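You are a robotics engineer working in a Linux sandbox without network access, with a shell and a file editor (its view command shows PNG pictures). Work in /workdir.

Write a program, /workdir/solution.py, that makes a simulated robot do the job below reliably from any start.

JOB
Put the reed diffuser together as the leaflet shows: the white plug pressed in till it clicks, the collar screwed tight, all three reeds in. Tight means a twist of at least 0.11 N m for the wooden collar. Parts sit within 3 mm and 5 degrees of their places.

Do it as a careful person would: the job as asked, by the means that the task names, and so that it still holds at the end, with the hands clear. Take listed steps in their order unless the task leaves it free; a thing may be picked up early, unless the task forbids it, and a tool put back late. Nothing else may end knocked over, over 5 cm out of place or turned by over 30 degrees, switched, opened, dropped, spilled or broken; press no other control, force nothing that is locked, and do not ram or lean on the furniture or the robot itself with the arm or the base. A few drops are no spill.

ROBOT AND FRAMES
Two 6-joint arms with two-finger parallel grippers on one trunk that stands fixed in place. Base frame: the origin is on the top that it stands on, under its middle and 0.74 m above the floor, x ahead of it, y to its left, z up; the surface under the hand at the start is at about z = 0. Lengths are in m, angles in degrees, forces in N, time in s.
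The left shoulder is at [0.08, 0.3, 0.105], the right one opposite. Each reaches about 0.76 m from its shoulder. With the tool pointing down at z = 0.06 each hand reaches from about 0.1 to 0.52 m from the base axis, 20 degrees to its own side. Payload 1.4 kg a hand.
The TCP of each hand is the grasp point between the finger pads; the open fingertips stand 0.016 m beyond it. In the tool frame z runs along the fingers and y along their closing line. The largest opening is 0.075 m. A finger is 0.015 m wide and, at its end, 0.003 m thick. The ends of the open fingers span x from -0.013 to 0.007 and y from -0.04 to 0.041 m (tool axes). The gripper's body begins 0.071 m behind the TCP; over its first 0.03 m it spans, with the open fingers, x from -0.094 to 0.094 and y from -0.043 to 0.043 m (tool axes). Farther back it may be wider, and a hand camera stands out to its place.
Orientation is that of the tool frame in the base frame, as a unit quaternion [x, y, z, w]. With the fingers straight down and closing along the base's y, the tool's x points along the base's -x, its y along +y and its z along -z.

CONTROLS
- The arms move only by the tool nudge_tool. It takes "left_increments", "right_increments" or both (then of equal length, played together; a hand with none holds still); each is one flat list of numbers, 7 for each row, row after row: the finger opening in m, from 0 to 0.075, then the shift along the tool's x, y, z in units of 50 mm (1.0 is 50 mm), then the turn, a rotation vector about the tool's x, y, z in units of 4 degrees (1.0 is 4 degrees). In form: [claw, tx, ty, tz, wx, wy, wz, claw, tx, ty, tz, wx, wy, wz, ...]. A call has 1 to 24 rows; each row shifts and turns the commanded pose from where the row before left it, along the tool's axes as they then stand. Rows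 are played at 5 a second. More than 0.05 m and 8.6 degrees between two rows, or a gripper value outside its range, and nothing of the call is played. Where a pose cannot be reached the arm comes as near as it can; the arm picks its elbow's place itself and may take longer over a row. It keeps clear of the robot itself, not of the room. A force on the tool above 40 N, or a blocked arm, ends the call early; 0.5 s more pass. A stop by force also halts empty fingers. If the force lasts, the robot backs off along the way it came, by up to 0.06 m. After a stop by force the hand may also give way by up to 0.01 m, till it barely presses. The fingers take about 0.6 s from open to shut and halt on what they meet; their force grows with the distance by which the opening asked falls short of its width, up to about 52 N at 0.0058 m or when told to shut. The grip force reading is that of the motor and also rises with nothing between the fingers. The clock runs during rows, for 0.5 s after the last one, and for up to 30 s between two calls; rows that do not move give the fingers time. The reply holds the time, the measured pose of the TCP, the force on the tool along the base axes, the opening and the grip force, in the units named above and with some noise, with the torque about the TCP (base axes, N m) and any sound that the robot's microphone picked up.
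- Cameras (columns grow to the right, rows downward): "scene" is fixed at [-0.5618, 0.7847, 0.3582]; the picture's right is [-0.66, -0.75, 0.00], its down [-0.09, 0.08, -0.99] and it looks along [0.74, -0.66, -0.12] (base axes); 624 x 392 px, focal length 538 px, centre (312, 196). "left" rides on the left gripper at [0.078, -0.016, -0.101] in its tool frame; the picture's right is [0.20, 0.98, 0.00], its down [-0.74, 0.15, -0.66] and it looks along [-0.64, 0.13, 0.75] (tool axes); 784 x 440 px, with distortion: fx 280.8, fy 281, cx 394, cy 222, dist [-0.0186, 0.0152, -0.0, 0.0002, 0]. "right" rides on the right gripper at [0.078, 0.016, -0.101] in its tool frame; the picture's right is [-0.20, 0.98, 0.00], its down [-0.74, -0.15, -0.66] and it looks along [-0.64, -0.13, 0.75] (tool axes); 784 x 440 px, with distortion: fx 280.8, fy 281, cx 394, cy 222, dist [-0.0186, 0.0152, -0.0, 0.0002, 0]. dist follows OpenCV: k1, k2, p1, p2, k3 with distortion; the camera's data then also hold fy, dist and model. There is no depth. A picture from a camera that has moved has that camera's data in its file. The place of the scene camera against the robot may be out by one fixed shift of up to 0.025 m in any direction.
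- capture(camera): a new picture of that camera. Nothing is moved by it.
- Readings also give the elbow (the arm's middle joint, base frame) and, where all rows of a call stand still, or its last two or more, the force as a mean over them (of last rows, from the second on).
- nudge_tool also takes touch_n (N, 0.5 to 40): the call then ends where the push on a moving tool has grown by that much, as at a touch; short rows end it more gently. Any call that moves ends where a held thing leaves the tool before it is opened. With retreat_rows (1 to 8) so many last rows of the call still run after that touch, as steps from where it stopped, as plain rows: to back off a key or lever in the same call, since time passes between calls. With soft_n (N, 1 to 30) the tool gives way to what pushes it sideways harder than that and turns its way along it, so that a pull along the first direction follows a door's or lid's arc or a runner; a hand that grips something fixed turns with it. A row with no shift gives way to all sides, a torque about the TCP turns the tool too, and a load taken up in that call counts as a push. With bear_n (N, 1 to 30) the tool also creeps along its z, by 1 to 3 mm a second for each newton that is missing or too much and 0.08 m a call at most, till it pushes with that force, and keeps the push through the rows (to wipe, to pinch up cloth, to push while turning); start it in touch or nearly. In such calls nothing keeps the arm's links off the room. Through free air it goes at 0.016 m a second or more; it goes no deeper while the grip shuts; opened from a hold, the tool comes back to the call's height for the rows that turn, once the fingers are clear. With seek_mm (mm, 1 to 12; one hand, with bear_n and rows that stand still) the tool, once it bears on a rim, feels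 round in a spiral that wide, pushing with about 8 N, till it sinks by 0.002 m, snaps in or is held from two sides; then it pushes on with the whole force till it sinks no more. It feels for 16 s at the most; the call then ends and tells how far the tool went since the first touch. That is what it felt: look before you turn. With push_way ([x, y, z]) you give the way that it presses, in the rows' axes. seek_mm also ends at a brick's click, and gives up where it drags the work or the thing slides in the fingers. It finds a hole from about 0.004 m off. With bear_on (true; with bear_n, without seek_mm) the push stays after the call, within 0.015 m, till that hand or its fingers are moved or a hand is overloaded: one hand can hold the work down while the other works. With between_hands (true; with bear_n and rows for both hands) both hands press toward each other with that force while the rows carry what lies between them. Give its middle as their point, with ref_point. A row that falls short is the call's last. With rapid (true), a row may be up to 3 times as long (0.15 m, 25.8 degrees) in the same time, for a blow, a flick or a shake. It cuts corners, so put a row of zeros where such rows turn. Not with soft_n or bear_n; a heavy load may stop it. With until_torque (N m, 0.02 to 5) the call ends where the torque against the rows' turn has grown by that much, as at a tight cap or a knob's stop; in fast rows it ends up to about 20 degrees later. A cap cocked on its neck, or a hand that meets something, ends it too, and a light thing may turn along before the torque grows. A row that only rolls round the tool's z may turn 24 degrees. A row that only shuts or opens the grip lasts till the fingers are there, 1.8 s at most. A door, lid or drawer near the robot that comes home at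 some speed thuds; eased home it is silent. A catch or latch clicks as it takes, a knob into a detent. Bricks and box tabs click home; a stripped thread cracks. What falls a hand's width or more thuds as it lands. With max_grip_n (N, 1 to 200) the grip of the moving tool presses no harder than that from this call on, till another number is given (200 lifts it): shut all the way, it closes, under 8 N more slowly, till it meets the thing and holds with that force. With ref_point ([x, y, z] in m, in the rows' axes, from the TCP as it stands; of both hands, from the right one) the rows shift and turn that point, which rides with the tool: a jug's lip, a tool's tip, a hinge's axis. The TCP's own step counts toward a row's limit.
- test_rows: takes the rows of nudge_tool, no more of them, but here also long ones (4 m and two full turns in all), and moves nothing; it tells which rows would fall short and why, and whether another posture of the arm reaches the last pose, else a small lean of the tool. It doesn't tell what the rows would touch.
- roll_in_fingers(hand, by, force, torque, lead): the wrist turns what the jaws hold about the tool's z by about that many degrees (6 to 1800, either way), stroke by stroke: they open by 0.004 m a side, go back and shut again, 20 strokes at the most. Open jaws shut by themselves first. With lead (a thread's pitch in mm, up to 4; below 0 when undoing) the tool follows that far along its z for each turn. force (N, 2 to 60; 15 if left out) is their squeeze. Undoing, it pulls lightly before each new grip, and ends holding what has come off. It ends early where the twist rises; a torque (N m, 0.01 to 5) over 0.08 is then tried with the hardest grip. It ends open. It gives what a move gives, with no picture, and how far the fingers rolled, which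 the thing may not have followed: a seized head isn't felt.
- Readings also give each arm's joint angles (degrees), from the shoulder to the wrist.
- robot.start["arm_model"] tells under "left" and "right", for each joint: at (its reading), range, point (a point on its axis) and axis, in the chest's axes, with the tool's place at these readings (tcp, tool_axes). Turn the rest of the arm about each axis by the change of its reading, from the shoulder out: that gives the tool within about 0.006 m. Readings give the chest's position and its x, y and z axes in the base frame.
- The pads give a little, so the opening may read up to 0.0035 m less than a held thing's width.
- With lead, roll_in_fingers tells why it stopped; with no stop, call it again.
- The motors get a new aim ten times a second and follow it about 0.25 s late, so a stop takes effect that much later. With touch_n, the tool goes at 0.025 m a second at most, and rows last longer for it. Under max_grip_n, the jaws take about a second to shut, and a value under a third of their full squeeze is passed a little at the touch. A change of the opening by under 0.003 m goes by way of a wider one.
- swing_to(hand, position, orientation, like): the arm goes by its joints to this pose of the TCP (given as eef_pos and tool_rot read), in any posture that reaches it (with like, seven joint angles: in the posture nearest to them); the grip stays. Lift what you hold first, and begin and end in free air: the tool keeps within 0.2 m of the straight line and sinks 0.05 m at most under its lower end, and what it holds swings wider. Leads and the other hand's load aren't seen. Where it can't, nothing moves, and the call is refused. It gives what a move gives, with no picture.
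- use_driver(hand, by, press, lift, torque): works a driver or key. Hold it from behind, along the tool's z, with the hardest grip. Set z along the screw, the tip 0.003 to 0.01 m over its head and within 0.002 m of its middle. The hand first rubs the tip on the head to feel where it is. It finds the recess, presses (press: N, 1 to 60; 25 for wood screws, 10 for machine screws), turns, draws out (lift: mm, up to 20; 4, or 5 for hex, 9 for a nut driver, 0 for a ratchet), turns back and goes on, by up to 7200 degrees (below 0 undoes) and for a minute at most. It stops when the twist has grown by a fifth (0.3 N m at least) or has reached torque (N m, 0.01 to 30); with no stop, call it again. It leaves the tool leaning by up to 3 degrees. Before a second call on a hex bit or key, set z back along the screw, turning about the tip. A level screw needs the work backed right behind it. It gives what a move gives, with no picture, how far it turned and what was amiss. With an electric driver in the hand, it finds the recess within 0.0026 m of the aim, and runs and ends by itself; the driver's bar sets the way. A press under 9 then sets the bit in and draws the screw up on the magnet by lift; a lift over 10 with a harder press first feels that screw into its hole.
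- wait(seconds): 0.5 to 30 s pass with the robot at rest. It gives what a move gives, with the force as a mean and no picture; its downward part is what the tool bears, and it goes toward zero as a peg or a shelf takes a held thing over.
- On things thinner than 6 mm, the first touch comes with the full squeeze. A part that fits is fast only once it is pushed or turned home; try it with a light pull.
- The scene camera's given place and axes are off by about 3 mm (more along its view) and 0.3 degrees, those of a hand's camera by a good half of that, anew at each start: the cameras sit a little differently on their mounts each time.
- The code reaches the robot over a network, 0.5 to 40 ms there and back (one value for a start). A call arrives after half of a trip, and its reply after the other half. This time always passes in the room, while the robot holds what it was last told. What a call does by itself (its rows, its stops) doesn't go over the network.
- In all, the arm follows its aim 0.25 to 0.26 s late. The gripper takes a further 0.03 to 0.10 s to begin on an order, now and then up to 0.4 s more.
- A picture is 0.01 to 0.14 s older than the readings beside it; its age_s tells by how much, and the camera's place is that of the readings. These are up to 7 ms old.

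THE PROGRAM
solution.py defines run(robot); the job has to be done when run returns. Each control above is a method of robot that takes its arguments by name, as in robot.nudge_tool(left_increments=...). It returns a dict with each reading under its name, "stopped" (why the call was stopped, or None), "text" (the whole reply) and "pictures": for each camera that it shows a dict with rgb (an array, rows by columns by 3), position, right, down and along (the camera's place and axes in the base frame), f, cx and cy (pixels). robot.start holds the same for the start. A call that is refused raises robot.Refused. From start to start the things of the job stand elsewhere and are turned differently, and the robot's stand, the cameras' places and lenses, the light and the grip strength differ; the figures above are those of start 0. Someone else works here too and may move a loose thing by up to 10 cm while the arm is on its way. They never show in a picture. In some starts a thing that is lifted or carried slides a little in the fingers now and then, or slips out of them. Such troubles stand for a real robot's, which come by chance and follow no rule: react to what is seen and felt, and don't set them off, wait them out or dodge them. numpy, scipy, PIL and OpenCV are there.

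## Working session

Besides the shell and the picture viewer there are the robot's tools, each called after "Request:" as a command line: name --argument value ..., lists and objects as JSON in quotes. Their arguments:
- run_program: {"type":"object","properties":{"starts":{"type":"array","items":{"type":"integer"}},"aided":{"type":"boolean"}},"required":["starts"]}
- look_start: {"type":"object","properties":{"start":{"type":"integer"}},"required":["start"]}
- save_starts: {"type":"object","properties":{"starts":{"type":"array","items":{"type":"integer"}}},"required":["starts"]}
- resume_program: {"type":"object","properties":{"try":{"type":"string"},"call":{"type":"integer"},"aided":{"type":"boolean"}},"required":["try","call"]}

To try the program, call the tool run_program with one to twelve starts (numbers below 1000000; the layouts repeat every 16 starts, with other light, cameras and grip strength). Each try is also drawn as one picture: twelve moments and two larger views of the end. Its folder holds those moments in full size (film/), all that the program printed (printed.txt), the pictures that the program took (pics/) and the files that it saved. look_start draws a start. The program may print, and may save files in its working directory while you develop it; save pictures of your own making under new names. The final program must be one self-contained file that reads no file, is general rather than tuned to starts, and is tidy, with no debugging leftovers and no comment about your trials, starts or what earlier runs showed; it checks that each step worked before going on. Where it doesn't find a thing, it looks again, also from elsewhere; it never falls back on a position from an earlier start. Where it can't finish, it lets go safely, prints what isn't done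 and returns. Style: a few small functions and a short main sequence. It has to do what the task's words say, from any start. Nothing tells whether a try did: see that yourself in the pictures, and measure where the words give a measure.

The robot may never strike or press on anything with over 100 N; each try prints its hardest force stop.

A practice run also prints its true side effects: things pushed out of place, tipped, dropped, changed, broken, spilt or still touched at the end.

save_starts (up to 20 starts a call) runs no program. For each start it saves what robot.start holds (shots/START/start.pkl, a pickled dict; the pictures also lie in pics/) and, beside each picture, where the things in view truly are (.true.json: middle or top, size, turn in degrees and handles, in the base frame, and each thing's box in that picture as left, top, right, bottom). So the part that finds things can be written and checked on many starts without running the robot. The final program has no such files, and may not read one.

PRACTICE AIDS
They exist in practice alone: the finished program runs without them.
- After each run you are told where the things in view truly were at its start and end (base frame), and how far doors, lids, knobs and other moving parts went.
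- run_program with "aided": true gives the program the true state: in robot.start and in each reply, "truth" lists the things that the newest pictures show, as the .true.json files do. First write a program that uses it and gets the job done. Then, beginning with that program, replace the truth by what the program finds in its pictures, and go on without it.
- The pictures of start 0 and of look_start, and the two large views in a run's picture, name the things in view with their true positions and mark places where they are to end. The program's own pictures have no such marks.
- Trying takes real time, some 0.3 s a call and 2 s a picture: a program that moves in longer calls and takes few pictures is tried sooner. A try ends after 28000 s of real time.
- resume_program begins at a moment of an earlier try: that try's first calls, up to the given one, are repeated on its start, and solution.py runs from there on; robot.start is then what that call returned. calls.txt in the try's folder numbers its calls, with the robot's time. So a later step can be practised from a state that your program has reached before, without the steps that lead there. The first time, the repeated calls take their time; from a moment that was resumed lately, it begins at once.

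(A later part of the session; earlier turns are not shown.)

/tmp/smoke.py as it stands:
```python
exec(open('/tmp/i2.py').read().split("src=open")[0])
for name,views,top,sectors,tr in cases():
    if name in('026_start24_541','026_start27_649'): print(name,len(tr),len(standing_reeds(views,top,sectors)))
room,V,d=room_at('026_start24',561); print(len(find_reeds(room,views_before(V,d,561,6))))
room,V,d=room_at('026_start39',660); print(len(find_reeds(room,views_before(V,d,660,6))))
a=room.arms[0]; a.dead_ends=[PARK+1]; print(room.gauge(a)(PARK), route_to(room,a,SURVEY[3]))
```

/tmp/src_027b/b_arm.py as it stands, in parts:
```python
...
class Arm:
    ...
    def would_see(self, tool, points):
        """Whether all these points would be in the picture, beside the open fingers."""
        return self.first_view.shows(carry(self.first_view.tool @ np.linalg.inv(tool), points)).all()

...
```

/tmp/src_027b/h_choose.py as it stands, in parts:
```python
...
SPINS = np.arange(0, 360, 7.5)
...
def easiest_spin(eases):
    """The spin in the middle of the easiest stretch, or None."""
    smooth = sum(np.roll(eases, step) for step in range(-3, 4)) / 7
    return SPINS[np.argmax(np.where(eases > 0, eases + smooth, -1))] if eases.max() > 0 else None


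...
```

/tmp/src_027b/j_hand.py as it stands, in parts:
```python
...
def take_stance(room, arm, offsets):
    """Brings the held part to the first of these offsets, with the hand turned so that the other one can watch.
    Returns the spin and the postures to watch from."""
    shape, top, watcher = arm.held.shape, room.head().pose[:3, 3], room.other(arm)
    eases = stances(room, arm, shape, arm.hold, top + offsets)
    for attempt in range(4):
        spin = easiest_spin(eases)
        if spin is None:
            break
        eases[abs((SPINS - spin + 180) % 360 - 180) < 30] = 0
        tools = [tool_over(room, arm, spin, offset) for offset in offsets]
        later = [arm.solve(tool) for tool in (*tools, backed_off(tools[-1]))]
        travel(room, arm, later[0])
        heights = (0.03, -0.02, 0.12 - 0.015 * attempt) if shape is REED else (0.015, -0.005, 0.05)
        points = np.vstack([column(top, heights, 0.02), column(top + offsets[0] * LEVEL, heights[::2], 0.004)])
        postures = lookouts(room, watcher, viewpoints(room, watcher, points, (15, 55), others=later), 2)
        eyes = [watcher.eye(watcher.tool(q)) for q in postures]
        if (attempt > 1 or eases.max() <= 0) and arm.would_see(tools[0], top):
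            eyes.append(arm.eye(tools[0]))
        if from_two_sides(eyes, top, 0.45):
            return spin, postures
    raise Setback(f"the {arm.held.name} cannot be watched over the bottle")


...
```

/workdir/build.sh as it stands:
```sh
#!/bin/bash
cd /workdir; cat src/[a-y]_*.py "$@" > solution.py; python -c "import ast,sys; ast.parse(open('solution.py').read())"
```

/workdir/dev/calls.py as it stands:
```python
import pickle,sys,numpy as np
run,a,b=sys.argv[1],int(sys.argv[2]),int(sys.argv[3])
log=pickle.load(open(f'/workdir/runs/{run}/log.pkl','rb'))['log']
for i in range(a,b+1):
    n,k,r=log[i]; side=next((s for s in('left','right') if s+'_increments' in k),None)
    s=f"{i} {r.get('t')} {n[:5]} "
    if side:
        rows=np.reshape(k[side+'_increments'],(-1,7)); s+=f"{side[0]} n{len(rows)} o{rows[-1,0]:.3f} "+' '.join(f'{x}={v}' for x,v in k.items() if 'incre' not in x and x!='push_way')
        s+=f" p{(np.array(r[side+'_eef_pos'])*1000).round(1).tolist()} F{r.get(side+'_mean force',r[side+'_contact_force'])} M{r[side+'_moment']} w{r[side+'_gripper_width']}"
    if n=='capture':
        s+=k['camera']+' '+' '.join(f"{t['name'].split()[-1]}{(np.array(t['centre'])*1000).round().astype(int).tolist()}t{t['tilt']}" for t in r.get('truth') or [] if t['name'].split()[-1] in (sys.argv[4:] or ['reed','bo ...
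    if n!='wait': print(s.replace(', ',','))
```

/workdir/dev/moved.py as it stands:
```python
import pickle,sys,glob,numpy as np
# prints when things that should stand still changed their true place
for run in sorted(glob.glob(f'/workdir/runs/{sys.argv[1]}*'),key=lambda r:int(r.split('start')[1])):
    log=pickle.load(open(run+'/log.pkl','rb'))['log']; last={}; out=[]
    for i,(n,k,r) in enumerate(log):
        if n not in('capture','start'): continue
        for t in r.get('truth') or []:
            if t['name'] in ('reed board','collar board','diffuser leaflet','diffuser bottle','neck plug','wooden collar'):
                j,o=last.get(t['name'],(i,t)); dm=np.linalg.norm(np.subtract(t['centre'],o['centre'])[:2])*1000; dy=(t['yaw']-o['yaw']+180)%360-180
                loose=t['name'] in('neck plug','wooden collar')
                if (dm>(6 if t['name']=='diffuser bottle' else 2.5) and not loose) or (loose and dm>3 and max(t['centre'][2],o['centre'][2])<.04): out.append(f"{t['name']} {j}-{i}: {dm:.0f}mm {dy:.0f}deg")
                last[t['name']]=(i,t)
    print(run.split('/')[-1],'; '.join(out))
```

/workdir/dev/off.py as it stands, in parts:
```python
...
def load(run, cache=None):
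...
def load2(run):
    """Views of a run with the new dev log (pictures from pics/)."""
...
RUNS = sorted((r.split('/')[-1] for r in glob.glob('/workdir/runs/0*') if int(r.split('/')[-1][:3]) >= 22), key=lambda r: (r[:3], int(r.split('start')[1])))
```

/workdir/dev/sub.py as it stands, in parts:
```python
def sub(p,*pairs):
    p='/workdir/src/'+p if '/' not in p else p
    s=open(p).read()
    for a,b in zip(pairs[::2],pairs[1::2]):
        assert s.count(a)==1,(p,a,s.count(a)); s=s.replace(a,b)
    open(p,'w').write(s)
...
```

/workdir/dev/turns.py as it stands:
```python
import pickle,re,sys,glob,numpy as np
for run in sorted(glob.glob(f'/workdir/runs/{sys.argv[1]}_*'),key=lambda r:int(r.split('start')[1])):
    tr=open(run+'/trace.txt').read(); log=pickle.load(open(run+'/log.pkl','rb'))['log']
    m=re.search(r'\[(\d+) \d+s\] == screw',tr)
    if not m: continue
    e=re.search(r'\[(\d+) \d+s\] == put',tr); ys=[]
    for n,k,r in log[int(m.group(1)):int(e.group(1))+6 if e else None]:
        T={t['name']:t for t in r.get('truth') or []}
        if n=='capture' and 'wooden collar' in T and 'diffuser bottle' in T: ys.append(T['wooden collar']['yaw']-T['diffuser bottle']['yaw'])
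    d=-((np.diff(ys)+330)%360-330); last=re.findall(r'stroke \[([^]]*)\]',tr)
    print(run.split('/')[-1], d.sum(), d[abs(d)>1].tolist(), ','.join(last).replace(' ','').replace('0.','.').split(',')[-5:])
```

```bash
cd /workdir && python - <<'E'
exec(open('dev/sub.py').read())
sub('j_hand.py', '''    for attempt in range(4):
        spin = easiest_spin(eases)
        if spin is None:
            break
        eases[abs((SPINS - spin + 180) % 360 - 180) < 30] = 0
''','''    for attempt in range(4 if eases.max() > 0 else 0):
        spin = easiest_spin(eases)
        eases[abs((SPINS - spin + 180) % 360 - 180) < 30] /= 100
''','''        if (attempt > 1 or eases.max() <= 0) and arm.would_see(tools[0], top):''','''        if attempt > 1 and arm.would_see(tools[0], top):''')
sub('h_choose.py','''    """The spin in the middle of the easiest stretch, or None."""''','''    """The spin in the middle of the easiest stretch."""''',
'''    return SPINS[np.argmax(np.where(eases > 0, eases + smooth, -1))] if eases.max() > 0 else None''','''    return SPINS[np.argmax(np.where(eases > 0, eases + smooth, -1))]''')
E
grep -n easiest_spin src/*.py; W=220 dev/tr.sh 027_start56 '\[60 ' 'press_plug'
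```

```text
src/h_choose.py:80:def easiest_spin(eases):
src/j_hand.py:160:        spin = easiest_spin(eases)
[60 73s] locate plug 20 True [.75,.33,.4,.46,.41,.36,.31,.4] [([38.7,113.5,11.0],5,'err [.7,4.5,1.0] t0')]
[60 73s] locate collar 20 True [.87] [([340.3,26.4,14.5],1,'err [1.3,1.4,-.5] t0')]
[60 73s] locate bottle 20 True [.64] [([88.5,-54.3,100.0],0,'err [.5,3.7,.0] t0')]
[60 73s] locate reed 20 False [.95,.94,.96,.54,.27,.13,.15] []
[116 177s] locate reed 38 True [.96,.73,.96,.27,.22,.35,.43] [([250.9,-268.5,96.5],2,'err [-1.1,2.5,-.5] t2'),([182.0,-169.3,96.5],2,'err [-.0,1.7,-.5] t2'),([216.4,-218.9,96.5],2,'err [-.6,2.1,-.5] t2')]
[116 177s] == set_plug_in call 116
[116 177s] pick plug right 10
[121 198s] sight [.69] moved [.8,-.7,.0] err [1.6,3.8,1.0] t0
[124 202s] SETBACK the plug is not seen where it was [.15]
[149 252s] locate bottle 6 True [.42] [([88.4,-55.1,100.0],0,'err [.4,2.9,.0] t0')]
[169 296s] locate plug 6 False [.48,.54,.22] [([39.6,112.8,11.0],5,'err [41.6,-40.2,1.0] t0')]
[225 376s] locate plug 24 False [.52,.38,.35,.39,.34,.42,.42,.29] [([39.6,112.8,11.0],5,'err [41.6,-40.2,1.0] t0')]
[248 465s] locate plug 30 False [.47,.38,.35,.39,.34,.39,.42,.29] [([39.6,112.8,11.0],5,'err [41.6,-40.2,1.0] t0')]
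[271 539s] locate plug 36 False [.47,.36,.34,.39,.35,.28,.39,.36] [([39.6,112.8,11.0],5,'err [41.6,-40.2,1.0] t0')]
[292 612s] locate plug 42 True [.56,.34,.35,.38,.25,.35,.28,.39] [([1.4,156.1,10.6],3,'err [3.4,3.1,.6] t0')]
[292 612s] pick plug right 30
[296 648s] sight [.76] moved [.1,.7,.0] err [3.4,3.9,.6] t0
[299 651s] sight [.64] moved [-1.0,-.0,.0] err [2.4,3.8,.6] t0
[304 657s] sight [.63] moved [-1.1,.6,.0] err [1.2,4.4,.6] t0
[305 659s] grip .0289 [-3.0,.0,10.1]
[307 664s] stance 90.0 2 lookouts
[315 679s] aligned 3 of 3 [27,23,16] [88.6,-55.0,100.0]
[315 679s] SETBACK the plug is not seen in the fingers [.49,.72,.48,.87,.51,.51]
[335 726s] locate bottle 4 True [.42] [([87.3,-55.6,100.0],0,'err [-.7,2.4,.0] t0')]
[336 730s] stance 90.0 2 lookouts
[344 747s] aligned 3 of 3 [24,24,16] [88.9,-55.2,100.0]
[344 747s] hold [.33,.53,.39,.96,.62,.62] tip-head [-6.0,-4.8,25.8] tilt 1.1 H [-1.5,1.4,8.6] part err [.0,3.1,.8] t2 head err [.9,2.8,.0] t0
[355 759s] aligned 3 of 3 [24,25,15] [89.3,-55.2,100.0]
[355 759s] hold [.28,.39,.55,.87,.59,.6] tip-head [1.3,1.5,24.6] tilt 2.6 H [-1.7,.1,8.8] part err [1.5,3.9,.6] t1 head err [1.3,2.8,.0] t0
[364 768s] aligned 3 of 3 [24,24,16] [88.9,-54.9,100.0]
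[364 768s] hold [.28,.54,.43,.59,.61,.61] tip-head [.6,-.1,23.7] tilt 1.6 H [-1.7,.6,9.1] part err [.6,3.2,-.3] t3 head err [.9,3.1,.0] t0
[373 785s] lower True off [2.0,.8,1.0,1.2,.5,.0,.9,1.2,.4] Fz [1.7,1.3,1.3,1.3,1.2,1.3,-.1,.3,1.2]
[374 787s] HEARD snap
[375 789s] sink 6 over lowest 6.0 top 108.1 [-.66 -3.57 8.72]
[379 798s] == press_plug_home call 379
```

```bash
cd /workdir && ./build.sh dev/z_dev.py && OMP_NUM_THREADS=1 python /tmp/smoke.py && cp -r src /tmp/src_028 && python -m pyflakes solution.py 2>/dev/null | head
```

```text
026_start24_541 3 3
026_start27_649 3 3
0
2
0.003 [array([ 55.,  -6.,  74.,  80.,  97., -93.])]
```

Request:
run_program --starts '[63,64,65,66,67,68,69,70,71,72,73,76]' --aided true

```text
start 63: the program ran to its end; ended at 697 s after 376 calls; force stops 0; side effects: none; picture: runs/028_start63/film.png
truly, at the start (base frame, m): diffuser bottle middle [0.24, -0.319, 0.05], turned 65.0 degrees; diffuser reed middle [0.232, -0.109, 0.097], turned -90.0 degrees; diffuser reed middle [0.267, -0.159, 0.097], turned -90.0 degrees; diffuser reed middle [0.302, -0.209, 0.097], turned -90.0 degrees; neck plug middle [0.366, 0.045, 0.01], turned -162.0 degrees; collar board middle [0.251, 0.193, 0.005], turned -108.0 degrees; reed board middle [0.265, -0.158, 0.02], turned -90.0 degrees; diffuser leaflet middle [0.525, 0.014, 0.133], turned -86.0 degrees
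truly, at the end (base frame, m): diffuser bottle middle [0.239, -0.317, 0.05], turned 27.0 degrees; diffuser reed middle [0.232, -0.109, 0.097], turned -90.0 degrees; diffuser reed middle [0.267, -0.159, 0.097], turned -90.0 degrees; diffuser reed middle [0.242, -0.312, 0.095], turned -135.0 degrees; neck plug middle [0.239, -0.317, 0.098], turned 122.0 degrees; wooden collar middle [0.239, -0.317, 0.099], turned 19.0 degrees; reed board middle [0.265, -0.158, 0.02], turned -90.0 degrees; diffuser leaflet middle [0.525, 0.014, 0.133], turned -86.0 degrees
) for begin, end in zip([start, *stops], stops)]
                                   ~~~~~~~~~~^^^^^^^^^^^^^^^^^^^^^^^^^^^^^^^
  File "solution.py", line 600, in find_route
    if is_free(start, goal):
       ~~~~~~~^^^^^^^^^^^^^
  File "solution.py", line 594, in is_free
    count = int(abs(b - a).max() / 2) + 2
            ~~~^^^^^^^^^^^^^^^^^^^^^^
ValueError: cannot convert float NaN to integer

start 64: the program ran to its end; ended at 847 s after 491 calls; force stops 0; side effects: none; picture: runs/028_start64/film.png
truly, at the start (base frame, m): diffuser reed middle [0.268, -0.198, 0.097], turned -70.0 degrees; diffuser reed middle [0.318, -0.233, 0.097], turned -70.0 degrees; diffuser reed middle [0.369, -0.267, 0.097], turned -70.0 degrees; neck plug middle [0.427, -0.069, 0.01], turned 149.0 degrees; wooden collar middle [0.424, 0.019, 0.015], turned 163.0 degrees; reed board middle [0.316, -0.232, 0.02], turned -70.0 degrees; collar board middle [0.29, 0.129, 0.005], turned -106.0 degrees; diffuser leaflet middle [0.575, -0.035, 0.133], turned -90.0 degrees
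truly, at the end (base frame, m): diffuser bottle middle [0.254, -0.044, 0.05], turned 180.0 degrees; diffuser reed middle [0.256, -0.039, 0.095], turned -65.0 degrees; diffuser reed middle [0.249, -0.045, 0.095], turned -28.0 degrees; diffuser reed middle [0.259, -0.048, 0.095], turned -19.0 degrees; neck plug middle [0.254, -0.044, 0.098], turned 132.0 degrees; wooden collar middle [0.254, -0.044, 0.099], turned 48.0 degrees; reed board middle [0.317, -0.231, 0.02], turned -69.0 degrees; collar board middle [0.29, 0.129, 0.005], turned -106.0 degrees
The diffuser is put together.

start 65: the program ran to its end; ended at 880 s after 529 calls; force stops 0; side effects: none; picture: runs/028_start65/film.png
truly, at the start (base frame, m): diffuser bottle middle [0.268, 0.018, 0.05], turned -146.0 degrees; diffuser reed middle [0.203, -0.099, 0.097], turned -73.0 degrees; diffuser reed middle [0.251, -0.136, 0.097], turned -73.0 degrees; diffuser reed middle [0.299, -0.174, 0.097], turned -73.0 degrees; neck plug middle [0.372, 0.279, 0.01], turned -115.0 degrees; wooden collar middle [0.349, 0.102, 0.02], turned -75.0 degrees; collar board middle [0.265, 0.17, 0.005], turned -90.0 degrees; reed board middle [0.249, -0.136, 0.02], turned -73.0 degrees; diffuser leaflet middle [0.554, -0.021, 0.133], turned -86.0 degrees
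truly, at the end (base frame, m): diffuser bottle middle [0.272, 0.02, 0.05], turned 179.0 degrees; diffuser reed middle [0.267, 0.02, 0.095], turned -70.0 degrees; diffuser reed middle [0.273, 0.016, 0.095], turned -56.0 degrees; diffuser reed middle [0.278, 0.023, 0.095], turned -31.0 degrees; neck plug middle [0.272, 0.02, 0.098], turned 115.0 degrees; wooden collar middle [0.272, 0.02, 0.099], turned 178.0 degrees; collar board middle [0.265, 0.17, 0.005], turned -90.0 degrees; reed board middle [0.25, -0.135, 0.02], turned -73.0 degrees
The diffuser is put together.

start 66: the program ran to its end; ended at 850 s after 496 calls; force stops 0; side effects: none; picture: runs/028_start66/film.png
truly, at the start (base frame, m): diffuser bottle middle [0.206, -0.022, 0.05], turned -145.0 degrees; diffuser reed middle [0.282, -0.121, 0.097], turned -90.0 degrees; diffuser reed middle [0.352, -0.221, 0.097], turned -90.0 degrees; wooden collar middle [0.266, 0.302, 0.015], turned 145.0 degrees; collar board middle [0.315, 0.17, 0.005], turned -90.0 degrees; reed board middle [0.315, -0.17, 0.02], turned -90.0 degrees; diffuser leaflet middle [0.604, 0.079, 0.133], turned -93.0 degrees
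truly, at the end (base frame, m): diffuser bottle middle [0.209, -0.016, 0.05], turned 178.0 degrees; diffuser reed middle [0.207, -0.011, 0.095], turned -105.0 degrees; diffuser reed middle [0.207, -0.021, 0.095], turned -106.0 degrees; diffuser reed middle [0.214, -0.015, 0.095], turned -48.0 degrees; neck plug middle [0.209, -0.016, 0.098], turned -179.0 degrees; wooden collar middle [0.209, -0.016, 0.099], turned -31.0 degrees; collar board middle [0.315, 0.17, 0.005], turned -90.0 degrees; reed board middle [0.316, -0.17, 0.02], turned -90.0 degrees
The diffuser is put together.

start 67: the program ran to its end; ended at 922 s after 538 calls; force stops 0; side effects: none; picture: runs/028_start67/film.png
truly, at the start (base frame, m): diffuser bottle middle [0.419, 0.123, 0.05], turned -155.0 degrees; diffuser reed middle [0.269, -0.048, 0.097], turned -73.0 degrees; diffuser reed middle [0.317, -0.086, 0.097], turned -73.0 degrees; diffuser reed middle [0.365, -0.123, 0.097], turned -73.0 degrees; neck plug middle [0.188, 0.145, 0.01], turned 49.0 degrees; wooden collar middle [0.401, 0.349, 0.024], turned 95.0 degrees; collar board middle [0.337, 0.287, 0.005], turned -86.0 degrees; reed board middle [0.315, -0.085, 0.02], turned -73.0 degrees; diffuser leaflet middle [0.593, 0.108, 0.133], turned -91.0 degrees
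truly, at the end (base frame, m): diffuser bottle middle [0.428, 0.117, 0.05], turned 172.0 degrees; diffuser reed middle [0.431, 0.123, 0.095], turned -49.0 degrees; diffuser reed middle [0.422, 0.119, 0.095], turned -34.0 degrees; diffuser reed middle [0.433, 0.113, 0.095], turned -65.0 degrees; neck plug middle [0.428, 0.117, 0.098], turned 10.0 degrees; wooden collar middle [0.428, 0.117, 0.099], turned 24.0 degrees; collar board middle [0.337, 0.287, 0.005], turned -86.0 degrees; reed board middle [0.316, -0.085, 0.02], turned -73.0 degrees
The diffuser is put together.

start 68: the program ran to its end; ended at 851 s after 483 calls; force stops 0; side effects: none; picture: runs/028_start68/film.png
truly, at the start (base frame, m): diffuser bottle middle [0.324, 0.061, 0.05], turned -100.0 degrees; diffuser reed middle [0.18, -0.07, 0.097], turned -92.0 degrees; diffuser reed middle [0.213, -0.121, 0.097], turned -92.0 degrees; neck plug middle [0.245, 0.353, 0.01], turned -160.0 degrees; wooden collar middle [0.186, 0.246, 0.024], turned 45.0 degrees; collar board middle [0.212, 0.241, 0.005], turned -81.0 degrees; diffuser leaflet middle [0.509, 0.041, 0.133], turned -92.0 degrees; reed board middle [0.211, -0.12, 0.02], turned -92.0 degrees; box leaflet middle [0.749, -0.22, 0.013], turned -90.0 degrees
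truly, at the end (base frame, m): diffuser bottle middle [0.321, 0.066, 0.05], turned -120.0 degrees; diffuser reed middle [0.321, 0.073, 0.095], turned -67.0 degrees; diffuser reed middle [0.314, 0.063, 0.095], turned -84.0 degrees; diffuser reed middle [0.327, 0.068, 0.095], turned -75.0 degrees; neck plug middle [0.321, 0.066, 0.098], turned 52.0 degrees; wooden collar middle [0.321, 0.066, 0.099], turned 10.0 degrees; collar board middle [0.212, 0.241, 0.005], turned -81.0 degrees; reed board middle [0.211, -0.119, 0.02], turned -92.0 degrees; diffuser leaflet middle [0.509, 0.041, 0.133], turned -92.0 degrees
The diffuser is put together.

start 69: the program ran to its end; ended at 912 s after 539 calls; force stops 0; side effects: none; picture: runs/028_start69/film.png
truly, at the start (base frame, m): diffuser bottle middle [0.359, -0.012, 0.05], turned 10.0 degrees; diffuser reed middle [0.269, -0.106, 0.097], turned -82.0 degrees; diffuser reed middle [0.311, -0.15, 0.097], turned -82.0 degrees; diffuser reed middle [0.353, -0.195, 0.097], turned -82.0 degrees; neck plug middle [0.423, 0.066, 0.01], turned -9.0 degrees; wooden collar middle [0.297, 0.189, 0.024], turned 98.0 degrees; collar board middle [0.305, 0.198, 0.005], turned -67.0 degrees; reed board middle [0.309, -0.15, 0.02], turned -82.0 degrees; diffuser leaflet middle [0.595, -0.017, 0.133], turned -88.0 degrees
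truly, at the end (base frame, m): diffuser bottle middle [0.367, -0.01, 0.05], turned -44.0 degrees; diffuser reed middle [0.367, -0.003, 0.095], turned -72.0 degrees; diffuser reed middle [0.364, -0.014, 0.095], turned -79.0 degrees; diffuser reed middle [0.373, -0.009, 0.095], turned -44.0 degrees; neck plug middle [0.367, -0.01, 0.098], turned -67.0 degrees; wooden collar middle [0.367, -0.01, 0.099], turned -7.0 degrees; collar board middle [0.305, 0.198, 0.005], turned -67.0 degrees; reed board middle [0.308, -0.15, 0.02], turned -82.0 degrees
The diffuser is put together.

start 70: the program ran to its end; ended at 888 s after 503 calls; force stops 0; side effects: none; picture: runs/028_start70/film.png
truly, at the start (base frame, m): diffuser bottle middle [0.389, 0.092, 0.05], turned 82.0 degrees; diffuser reed middle [0.253, -0.061, 0.097], turned -76.0 degrees; diffuser reed middle [0.3, -0.101, 0.097], turned -76.0 degrees; diffuser reed middle [0.346, -0.141, 0.097], turned -76.0 degrees; neck plug middle [0.404, 0.17, 0.01], turned -158.0 degrees; wooden collar middle [0.378, 0.275, 0.02], turned 32.0 degrees; collar board middle [0.287, 0.255, 0.005], turned -100.0 degrees; diffuser leaflet middle [0.579, 0.128, 0.133], turned -80.0 degrees; reed board middle [0.297, -0.1, 0.02], turned -76.0 degrees
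truly, at the end (base frame, m): diffuser bottle middle [0.386, 0.097, 0.05], turned 49.0 degrees; diffuser reed middle [0.381, 0.101, 0.095], turned -47.0 degrees; diffuser reed middle [0.386, 0.093, 0.095], turned -68.0 degrees; diffuser reed middle [0.391, 0.102, 0.095], turned -33.0 degrees; neck plug middle [0.386, 0.097, 0.098], turned -162.0 degrees; wooden collar middle [0.386, 0.097, 0.099], turned -3.0 degrees; collar board middle [0.287, 0.256, 0.005], turned -100.0 degrees; reed board middle [0.297, -0.101, 0.02], turned -77.0 degrees; diffuser leaflet middle [0.579, 0.128, 0.133], turned -80.0 degrees
The diffuser is put together.

start 71: the program ran to its end; ended at 554 s after 331 calls; force stops 0; side effects: none; picture: runs/028_start71/film.png
truly, at the start (base frame, m): diffuser bottle middle [0.316, -0.093, 0.05], turned 109.0 degrees; diffuser reed middle [0.226, -0.22, 0.097], turned -100.0 degrees; diffuser reed middle [0.267, -0.271, 0.097], turned -90.0 degrees; diffuser reed middle [0.303, -0.321, 0.097], turned -90.0 degrees; neck plug middle [0.154, -0.204, 0.01], turned 74.0 degrees; wooden collar middle [0.22, 0.052, 0.024], turned 157.0 degrees; reed board middle [0.265, -0.27, 0.02], turned -90.0 degrees; collar board middle [0.274, 0.094, 0.005], turned -78.0 degrees; diffuser leaflet middle [0.525, -0.029, 0.133], turned -96.0 degrees
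truly, at the end (base frame, m): diffuser bottle middle [0.319, -0.091, 0.05], turned 80.0 degrees; diffuser reed middle [0.226, -0.22, 0.097], turned -100.0 degrees; diffuser reed middle [0.267, -0.271, 0.097], turned -90.0 degrees; diffuser reed middle [0.303, -0.321, 0.097], turned -90.0 degrees; neck plug middle [0.319, -0.091, 0.098], turned 9.0 degrees; wooden collar middle [0.319, -0.091, 0.099], turned 84.0 degrees; reed board middle [0.265, -0.27, 0.02], turned -90.0 degrees; diffuser leaflet middle [0.525, -0.029, 0.133], turned -96.0 degrees; collar board middle [0.274, 0.094, 0.005], turned -78.0 degrees
) for begin, end in zip([start, *stops], stops)]
                                   ~~~~~~~~~~^^^^^^^^^^^^^^^^^^^^^^^^^^^^^^^
  File "solution.py", line 600, in find_route
    if is_free(start, goal):
       ~~~~~~~^^^^^^^^^^^^^
  File "solution.py", line 594, in is_free
    count = int(abs(b - a).max() / 2) + 2
            ~~~^^^^^^^^^^^^^^^^^^^^^^
ValueError: cannot convert float NaN to integer

start 72: the program ran to its end; ended at 1027 s after 566 calls; force stops 0; side effects: none; picture: runs/028_start72/film.png
truly, at the start (base frame, m): diffuser bottle middle [0.088, -0.058, 0.05], turned 168.0 degrees; diffuser reed middle [0.182, -0.171, 0.097], turned -90.0 degrees; diffuser reed middle [0.217, -0.221, 0.097], turned -90.0 degrees; diffuser reed middle [0.252, -0.271, 0.097], turned -90.0 degrees; wooden collar middle [0.339, 0.025, 0.015], turned 64.0 degrees; reed board middle [0.215, -0.22, 0.02], turned -90.0 degrees; diffuser leaflet middle [0.504, -0.076, 0.133], turned -87.0 degrees; collar board middle [0.217, 0.148, 0.005], turned -91.0 degrees
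truly, at the end (base frame, m): diffuser bottle middle [0.083, -0.058, 0.05], turned 82.0 degrees; diffuser reed middle [0.079, -0.052, 0.095], turned -122.0 degrees; diffuser reed middle [0.079, -0.063, 0.095], turned -122.0 degrees; diffuser reed middle [0.087, -0.056, 0.095], turned -141.0 degrees; neck plug middle [0.083, -0.058, 0.098], turned -40.0 degrees; wooden collar middle [0.083, -0.058, 0.099], turned 61.0 degrees; reed board middle [0.215, -0.22, 0.02], turned -90.0 degrees; collar board middle [0.217, 0.148, 0.005], turned -91.0 degrees; diffuser leaflet middle [0.504, -0.076, 0.133], turned -87.0 degrees
Setback: the right arm was stopped: row 19 (row 19: the arm would meet the other arm; short by 0.004 m and 1.0 degrees).
The diffuser is put together.

start 73: the program ran to its end; ended at 895 s after 528 calls; force stops 0; side effects: none; picture: runs/028_start73/film.png
truly, at the start (base frame, m): diffuser bottle middle [0.199, 0.036, 0.05], turned 112.0 degrees; diffuser reed middle [0.285, -0.108, 0.097], turned -91.0 degrees; diffuser reed middle [0.318, -0.159, 0.097], turned -91.0 degrees; diffuser reed middle [0.352, -0.21, 0.097], turned -91.0 degrees; neck plug middle [0.319, 0.079, 0.01], turned 81.0 degrees; wooden collar middle [0.403, 0.006, 0.015], turned 14.0 degrees; collar board middle [0.297, 0.192, 0.005], turned -89.0 degrees; reed board middle [0.317, -0.158, 0.02], turned -91.0 degrees; diffuser leaflet middle [0.581, 0.024, 0.133], turned -90.0 degrees
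truly, at the end (base frame, m): diffuser bottle middle [0.201, 0.038, 0.05], turned 88.0 degrees; diffuser reed middle [0.195, 0.041, 0.095], turned -107.0 degrees; diffuser reed middle [0.203, 0.033, 0.095], turned -97.0 degrees; diffuser reed middle [0.203, 0.042, 0.095], turned -55.0 degrees; neck plug middle [0.201, 0.038, 0.098], turned -4.0 degrees; wooden collar middle [0.201, 0.038, 0.099], turned -62.0 degrees; collar board middle [0.297, 0.192, 0.005], turned -89.0 degrees; reed board middle [0.317, -0.158, 0.02], turned -91.0 degrees
The diffuser is put together.

start 76: the program ran to its end; ended at 1270 s after 638 calls; force stops 0; side effects: none; picture: runs/028_start76/film.png
truly, at the start (base frame, m): diffuser bottle middle [0.131, 0.152, 0.05], turned 165.0 degrees; diffuser reed middle [0.235, -0.064, 0.097], turned -91.0 degrees; diffuser reed middle [0.269, -0.114, 0.097], turned -91.0 degrees; diffuser reed middle [0.303, -0.165, 0.097], turned -91.0 degrees; neck plug middle [0.14, 0.003, 0.01], turned -38.0 degrees; wooden collar middle [0.389, 0.116, 0.015], turned 90.0 degrees; collar board middle [0.281, 0.249, 0.005], turned -70.0 degrees; reed board middle [0.267, -0.113, 0.02], turned -91.0 degrees; diffuser leaflet middle [0.561, 0.084, 0.133], turned -90.0 degrees
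truly, at the end (base frame, m): diffuser bottle middle [0.128, 0.152, 0.05], turned 130.0 degrees; diffuser reed middle [0.125, 0.158, 0.095], turned -38.0 degrees; diffuser reed middle [0.127, 0.146, 0.095], turned -43.0 degrees; diffuser reed middle [0.133, 0.153, 0.095], turned 14.0 degrees; neck plug middle [0.128, 0.152, 0.098], turned -64.0 degrees; wooden collar middle [0.128, 0.152, 0.099], turned 41.0 degrees; collar board middle [0.281, 0.249, 0.005], turned -70.0 degrees; reed board middle [0.267, -0.114, 0.02], turned -91.0 degrees; diffuser leaflet middle [0.561, 0.084, 0.133], turned -90.0 degrees
Setback: the right arm was stopped: row 1 (row 1: the arm can't take that pose from this posture; short by 0.0 m and 3.0 degrees).
Setback: the bottle is not seen where it was.
Setback: the bottle is not seen where it was.
The diffuser is put together.
```

```bash
cd /workdir; for s in 63 71; do tail -48 runs/028_start$s/trace.txt | grep -v "^ *[~^]*$" | cut -c1-170 | grep -v "sight" | tail -34; done; python dev/turns.py 028; python dev/moved.py 028_ | cut -c1-200
```

```text
[339 622s]  aligned 2 of 3 [26, 22] [240.1, -318.5, 113.0]
[339 622s]  hold [0.63, 0.97, 0.95, 0.0, 0.93] tip-head [18.4, 36.0, 17.4] tilt 0.5 H [-31.7, -1.4, -28.1] part err [1.4, -1.3, 0.9] true tilt 0 head err [1.1, -1.5, -0.3
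[351 639s]  aligned 2 of 3 [22, 25] [239.6, -319.3, 113.0]
[351 639s]  hold [0.59, 0.87, 0.97, 0.0, 0.92] tip-head [3.8, 4.7, 8.1] tilt 0.4 H [-31.4, -2.1, -28.9] part err [0.3, -2.0, 0.6] true tilt 0 head err [0.6, -2.3, -0.3] t
[364 662s]  lower True off [0.9, 2.2, 1.6, 1.0, 0.8, 0.9, 0.7, 1.3, 0.6, 0.3, 0.7, 0.7, 0.2] Fz [1.1, 1.6, 1.2, 1.6, 1.1, 1.1, 2.0, 1.0, 1.9, 1.0, 1.3, 1.6, 1.5]
[376 697s] Traceback (most recent call last):
  File "solution.py", line 1962, in run
    try: _run(rec)
  File "solution.py", line 1849, in run
    insist(room, steps[0])
  File "solution.py", line 1884, in g
    out = f(*a, **k)
  File "solution.py", line 1826, in insist
    return step(room)
  File "solution.py", line 1785, in put_reeds_in
    while free := free_sectors(room):
  File "solution.py", line 1884, in g
    out = f(*a, **k)
  File "solution.py", line 1461, in free_sectors
    views = inspect(room)
  File "solution.py", line 1413, in inspect
    return align_on_head(room, look_with_free_hands(room, lambda arm: lookouts(room, arm, viewpoints(room, arm, points, (48, 72)), count)))
  File "solution.py", line 1330, in look_with_free_hands
    travel(room, arm, PARK)
  File "solution.py", line 633, in travel
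    route = route_to(room, arm, goal)
  File "solution.py", line 626, in route_to
    legs = [clearance(end) > 0 and find_route(clearance, begin, end, margin) for begin, end in zip([start, *stops], stops)]
  File "solution.py", line 600, in find_route
    if is_free(start, goal):
  File "solution.py", line 594, in is_free
    count = int(abs(b - a).max() / 2) + 2
ValueError: cannot convert float NaN to integer
[376 697s] end; real 1220 cpu 127 {'nudge_tool': 721, 'wait': 64, 'capture': 129}
[296 492s]  grip 0.0413 [-7.8, 0.0, 0.6]
[307 510s]  stroke [0.05, 0.05, 0.04, 0.05, 0.06, 0.02, -0.0] F [-4.7   5.3  10.2  -0.11 -0.27  0.05] top [316.0, -92.4, 110.0]
[316 523s]  grip 0.042 [-8.8, 0.0, 1.1]
[325 538s]  stroke [0.1, 0.11, 0.17, 0.25, 0.27] F [ 0.5   0.3  11.5   0.16 -0.06  0.05] top [318.8, -90.0, 110.5]
[328 544s] == put_reeds_in call 328
[331 554s] Traceback (most recent call last):
  File "solution.py", line 1962, in run
    try: _run(rec)
  File "solution.py", line 1849, in run
    insist(room, steps[0])
  File "solution.py", line 1884, in g
    out = f(*a, **k)
  File "solution.py", line 1826, in insist
    return step(room)
  File "solution.py", line 1785, in put_reeds_in
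    while free := free_sectors(room):
  File "solution.py", line 1884, in g
    out = f(*a, **k)
  File "solution.py", line 1461, in free_sectors
    views = inspect(room)
  File "solution.py", line 1413, in inspect
    return align_on_head(room, look_with_free_hands(room, lambda arm: lookouts(room, arm, viewpoints(room, arm, points, (48, 72)), count)))
  File "solution.py", line 1329, in look_with_free_hands
    views += look_from(room, arm, postures_for(arm))
  File "solution.py", line 1319, in look_from
    if route := route_to(room, arm, postures.pop(0)):
  File "solution.py", line 626, in route_to
    legs = [clearance(end) > 0 and find_route(clearance, begin, end, margin) for begin, end in zip([start, *stops], stops)]
  File "solution.py", line 600, in find_route
    if is_free(start, goal):
  File "solution.py", line 594, in is_free
    count = int(abs(b - a).max() / 2) + 2
ValueError: cannot convert float NaN to integer
[331 554s] end; real 1025 cpu 70 {'nudge_tool': 617, 'wait': 58, 'capture': 104}
028_start63 721.0 [89.0, 90.0, 89.0, 90.0, 89.0, 89.0, 89.0, 89.0, 7.0] ['.12', '.14', '.26', '.27', '.26']
028_start64 721.0 [119.0, 119.0, 118.0, 119.0, 118.0, 117.0, 11.0] ['.05', '.14', '.22', '.28', '.21']
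028_start65 719.0 [120.0, 118.0, 120.0, 120.0, 119.0, 117.0, 5.0] ['.08', '.12', '.22', '.17', '.24']
028_start66 721.0 [126.0, 127.0, 127.0, 125.0, 126.0, 90.0] ['.1', '.13', '.26', '.25', '.25']
028_start67 720.0 [111.0, 112.0, 111.0, 113.0, 111.0, 112.0, 50.0] ['.11', '.13', '.23', '.21', '.16']
028_start68 720.0 [126.0, 126.0, 126.0, 126.0, 127.0, 89.0] ['.03', '.08', '.18', '.25', '.24']
028_start69 719.0 [104.0, 105.0, 104.0, 104.0, 104.0, 105.0, 94.0] ['.09', '.22', '.23', '.18', '.29']
028_start70 719.0 [111.0, 110.0, 110.0, 111.0, 112.0, 127.0, 38.0] ['.02', '.05', '.2', '.27', '.22']
028_start71 720.0 [98.0, 96.0, 97.0, 97.0, 96.0, 98.0, 98.0, 40.0] ['.1', '.11', '.17', '.25', '.27']
028_start72 721.0 [98.0, 96.0, 97.0, 96.0, 96.0, 96.0, 97.0, 45.0] ['.21', '.16', '.24', '.22', '.22']
028_start73 721.0 [128.0, 127.0, 126.0, 126.0, 127.0, 87.0] ['.05', '.1', '.14', '.24', '.29']
028_start76 720.0 [103.0, 105.0, 103.0, 104.0, 74.0, 74.0, 75.0, 73.0, 9.0] ['.04', '.1', '.23', '.28', '.26']
028_start63 
028_start64 diffuser bottle 264-278: 8mm -30deg
028_start65 
028_start66 
028_start67 
028_start68 
028_start69 diffuser bottle 321-335: 7mm -43deg
028_start70 
028_start71 
028_start72 
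028_start73 
028_start76 
```

```bash
cd /workdir && grep -B5 -A2 SETBACK runs/028_start76/trace.txt | cut -c1-220;  grep -B4 -A2 SETBACK runs/028_start72/trace.txt | cut -c1-220
```

```text
[200 338s]  grip 0.0417 [-4.5, 0.0, -0.8]
[211 356s]  stroke [0.05, 0.02, 0.03, 0.02, 0.05, -0.0, 0.03] F [-0.3  -5.4   8.5   0.15  0.15  0.01] top [130.4, 151.4, 114.4]
[217 366s]  sight [0.87] moved [1.0, -0.6, 0.0] err [1.8, -0.7, 0.1] true tilt 0
[218 367s]  grip 0.0414 [-3.8, 0.0, -2.1]
[229 385s]  stroke [0.0, 0.04, 0.03, 0.01, 0.03, -0.0, 0.04] F [-0.9  -1.   11.5  -0.2   0.16 -0.08] top [131.6, 150.8, 113.0]
[230 386s] SETBACK the right arm was stopped: row 1 (row 1: the arm can't take that pose from this posture; short by 0.0 m and 3.0 degrees) []
[254 437s] locate bottle 6 True [0.84] [([131.4, 151.4, 100.0], 0, 'err [1.4, -0.6, 0.0] true tilt 0')]
[254 437s] stroke by right 20 75.0
--
[434 769s]  sight [1.0] moved [-0.1, -0.4, -0.7] err [1.0, -1.0, -1.2] true tilt 2
[437 771s]  sight [1.0] moved [-0.0, 0.7, 0.2] err [1.0, -0.3, -1.0] true tilt 2
[442 777s]  sight [1.0] moved [0.1, -0.8, -1.5] err [1.1, -1.1, -2.6] true tilt 2
[443 779s]  grip 0.0041 [-28.0, 0.0, -27.4]
[445 785s]  stance 90.0 2 lookouts
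[450 812s] SETBACK the bottle is not seen where it was [0.93, 0.93, 0.97]
[468 851s] locate bottle 4 True [0.76] [([129.0, 151.4, 100.0], 0, 'err [1.0, -0.6, 0.0] true tilt 0')]
[478 869s]  aligned 3 of 3 [16, 16, 16] [129.5, 151.7, 113.0]
[478 869s]  ribs 56.0 -64.0
[478 869s] free [0.67, 0.76, 0.92, 0.79] 2 [(np.float64(0.0), 'err [0.8, -1.1, 0.5] true tilt 0')]
[478 869s] == put_in_reed call 478
[479 875s]  stance 90.0 2 lookouts
[484 916s] SETBACK the bottle is not seen where it was [0.91, 0.85, 1.0]
[501 949s] locate bottle 4 True [0.64] [([127.9, 152.2, 100.0], 0, 'err [-0.1, 0.2, 0.0] true tilt 0')]
[511 966s]  aligned 3 of 3 [16, 16, 16] [129.1, 151.6, 113.0]
[67 111s]  sight [0.62] moved [-1.0, -0.6, 0.0] err [3.0, -4.6, 0.4] true tilt 0
[70 114s]  sight [0.57] moved [-0.9, 0.7, -0.0] err [2.1, -3.9, 0.4] true tilt 0
[71 115s]  grip 0.0283 [-1.6, 0.0, 9.9]
[73 121s]  stance 270.0 2 lookouts
[77 137s] SETBACK the right arm was stopped: row 19 (row 19: the arm would meet the other arm; short by 0.004 m and 1.0 degrees) []
[95 176s] locate bottle 4 True [0.47] [([88.9, -56.2, 100.0], 0, 'err [0.9, 1.8, 0.0] true tilt 0')]
[96 182s]  stance 270.0 2 lookouts
```

```bash
cd /workdir && cat > /tmp/p1.py <<'E'
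exec(open('/workdir/dev/off.py').read())
for run in ('028_start63','028_start71'):
    arms,V,d=load2(run)
    for n,k,r in d['log'][-4:]:
        print(n,[r.get(s+'_joint angles') for s in('left','right')],r.get('stopped'))
    print([a.error[:6].round(1) for a in arms])
mins=[]
for run in RUNS:
    try: log=pickle.load(open(f'/workdir/runs/{run}/log.pkl','rb'))['log']
    except Exception: continue
    mins.append((min(r[s+'_joint angles'][3] for _,_,r in log for s in('left','right') if s+'_joint angles' in r),run))
print(sorted(mins)[:10])
E
OMP_NUM_THREADS=1 python /tmp/p1.py; python dev/calls.py 028_start76 443 452;python dev/calls.py 028_start76 478 485; python dev/calls.py 028_start76 226 232
```

```text
capture [None, None] None
nudge_tool [[53.6, 69.3, 0.0, 22.8, 29.0, 37.3, 113.9], [-10.4, -25.5, 0.0, 84.9, 80.1, 87.5, -0.2]] None
wait [[53.6, 69.5, 0.0, 23.2, 29.2, 37.3, 113.9], [-10.3, -25.5, 0.0, 84.9, 80.1, 87.5, -0.2]] None
capture [None, None] None
[array([ 0.1,  0.1,  0.3,  2.5, -0.3, -2.6]), array([ 0.8,  0. ,  0.4, -0.9,  2.6,  0.1])]
nudge_tool [[-10.6, -25.2, 0.0, 84.5, 81.8, 89.7, 1.6], [-8.5, -24.7, 0.0, 84.5, 85.9, 92.2, 1.0]] None
nudge_tool [[50.7, 48.6, 0.0, 22.9, 81.9, 56.2, 3.4], [-8.5, -24.7, 0.0, 84.5, 85.9, 92.2, 1.0]] None
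wait [[50.8, 48.8, 0.0, 22.6, 82.0, 56.2, 3.3], [-8.5, -24.7, 0.0, 84.5, 85.9, 92.2, 1.0]] None
capture [None, None] None
[array([ 0.9,  0.2,  0.1, -2.4,  0.3, -1.7]), array([-0.8, -0.4, -0. , -5.8, -1.4, -0.5])]
[(16.1, '025_start36'), (22.6, '028_start71'), (22.8, '028_start63'), (25.9, '023_start22'), (26.2, '027_start60'), (26.3, '028_start66'), (27.0, '022_start3'), (27.7, '027_start58'), (27.8, '026_start41'), (27.9, '026_start38')]
443 779.1 nudge r n3 o0.000 max_grip_n=45 p[265.6,-111.9,147.4] F[0.26,0.16,0.48] M[0.0,0.01,0.03] w0.0041
444 781.8 nudge r n11 o0.000  p[236.1,-115.3,260.7] F[0.5,-2.5,-3.1] M[0.06,0.0,-0.02] w0.0041
445 784.6 nudge r n11 o0.000  p[108.2,121.1,273.9] F[-0.2,-4.5,-4.1] M[0.02,-0.05,-0.04] w0.0041
446 805.7 nudge l n11 o0.075  p[256.8,280.0,190.8] F[1.2,2.6,1.9] M[-0.03,0.0,-0.08] w0.0746
448 None captu left bottle[128,152,50]t0 reed[125,158,95]t0 reed[110,124,219]t0 reed[303,-165,97]t1
450 None captu right bottle[128,152,50]t0 reed[125,158,95]t0 reed[110,124,219]t0 reed[303,-165,97]t1
478 868.6 nudge l n16 o0.075  p[272.7,339.3,306.5] F[0.3,-0.2,-1.8] M[0.0,0.04,0.01] w0.0746
479 875.0 nudge r n22 o0.000  p[106.9,124.2,272.4] F[-0.4,-4.8,-4.6] M[0.07,0.04,-0.01] w0.0041
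480 907.9 nudge l n12 o0.075  p[248.8,220.1,170.6] F[2.2,0.9,1.9] M[0.03,0.03,-0.01] w0.0746
482 None captu left bottle[128,152,50]t0 reed[125,158,95]t0 reed[108,126,216]t0 reed[303,-165,97]t1
484 None captu right bottle[128,152,50]t0 reed[125,158,95]t0 reed[108,126,216]t0 reed[303,-165,97]t1
226 380.4 nudge r n6 o0.000  p[124.2,150.2,110.0] F[-0.6,-3.02,22.86] M[0.34,0.04,0.03] w0.0414
227 382.1 nudge r n6 o0.000  p[123.6,151.0,109.6] F[-0.11,-2.76,22.94] M[0.53,-0.05,0.0] w0.0414
228 383.9 nudge r n6 o0.000  p[123.8,151.1,109.3] F[0.32,-0.34,23.07] M[0.14,-0.08,0.04] w0.0414
229 384.8 nudge r n2 o0.000  p[125.3,155.3,118.5] F[-0.9,-1.0,11.5] M[-0.2,0.16,-0.08] w0.0414
230 386.5 nudge r n3 o0.063  p[125.4,155.5,120.8] F[-0.28,0.4,0.22] M[0.0,0.01,0.01] w0.0635
```

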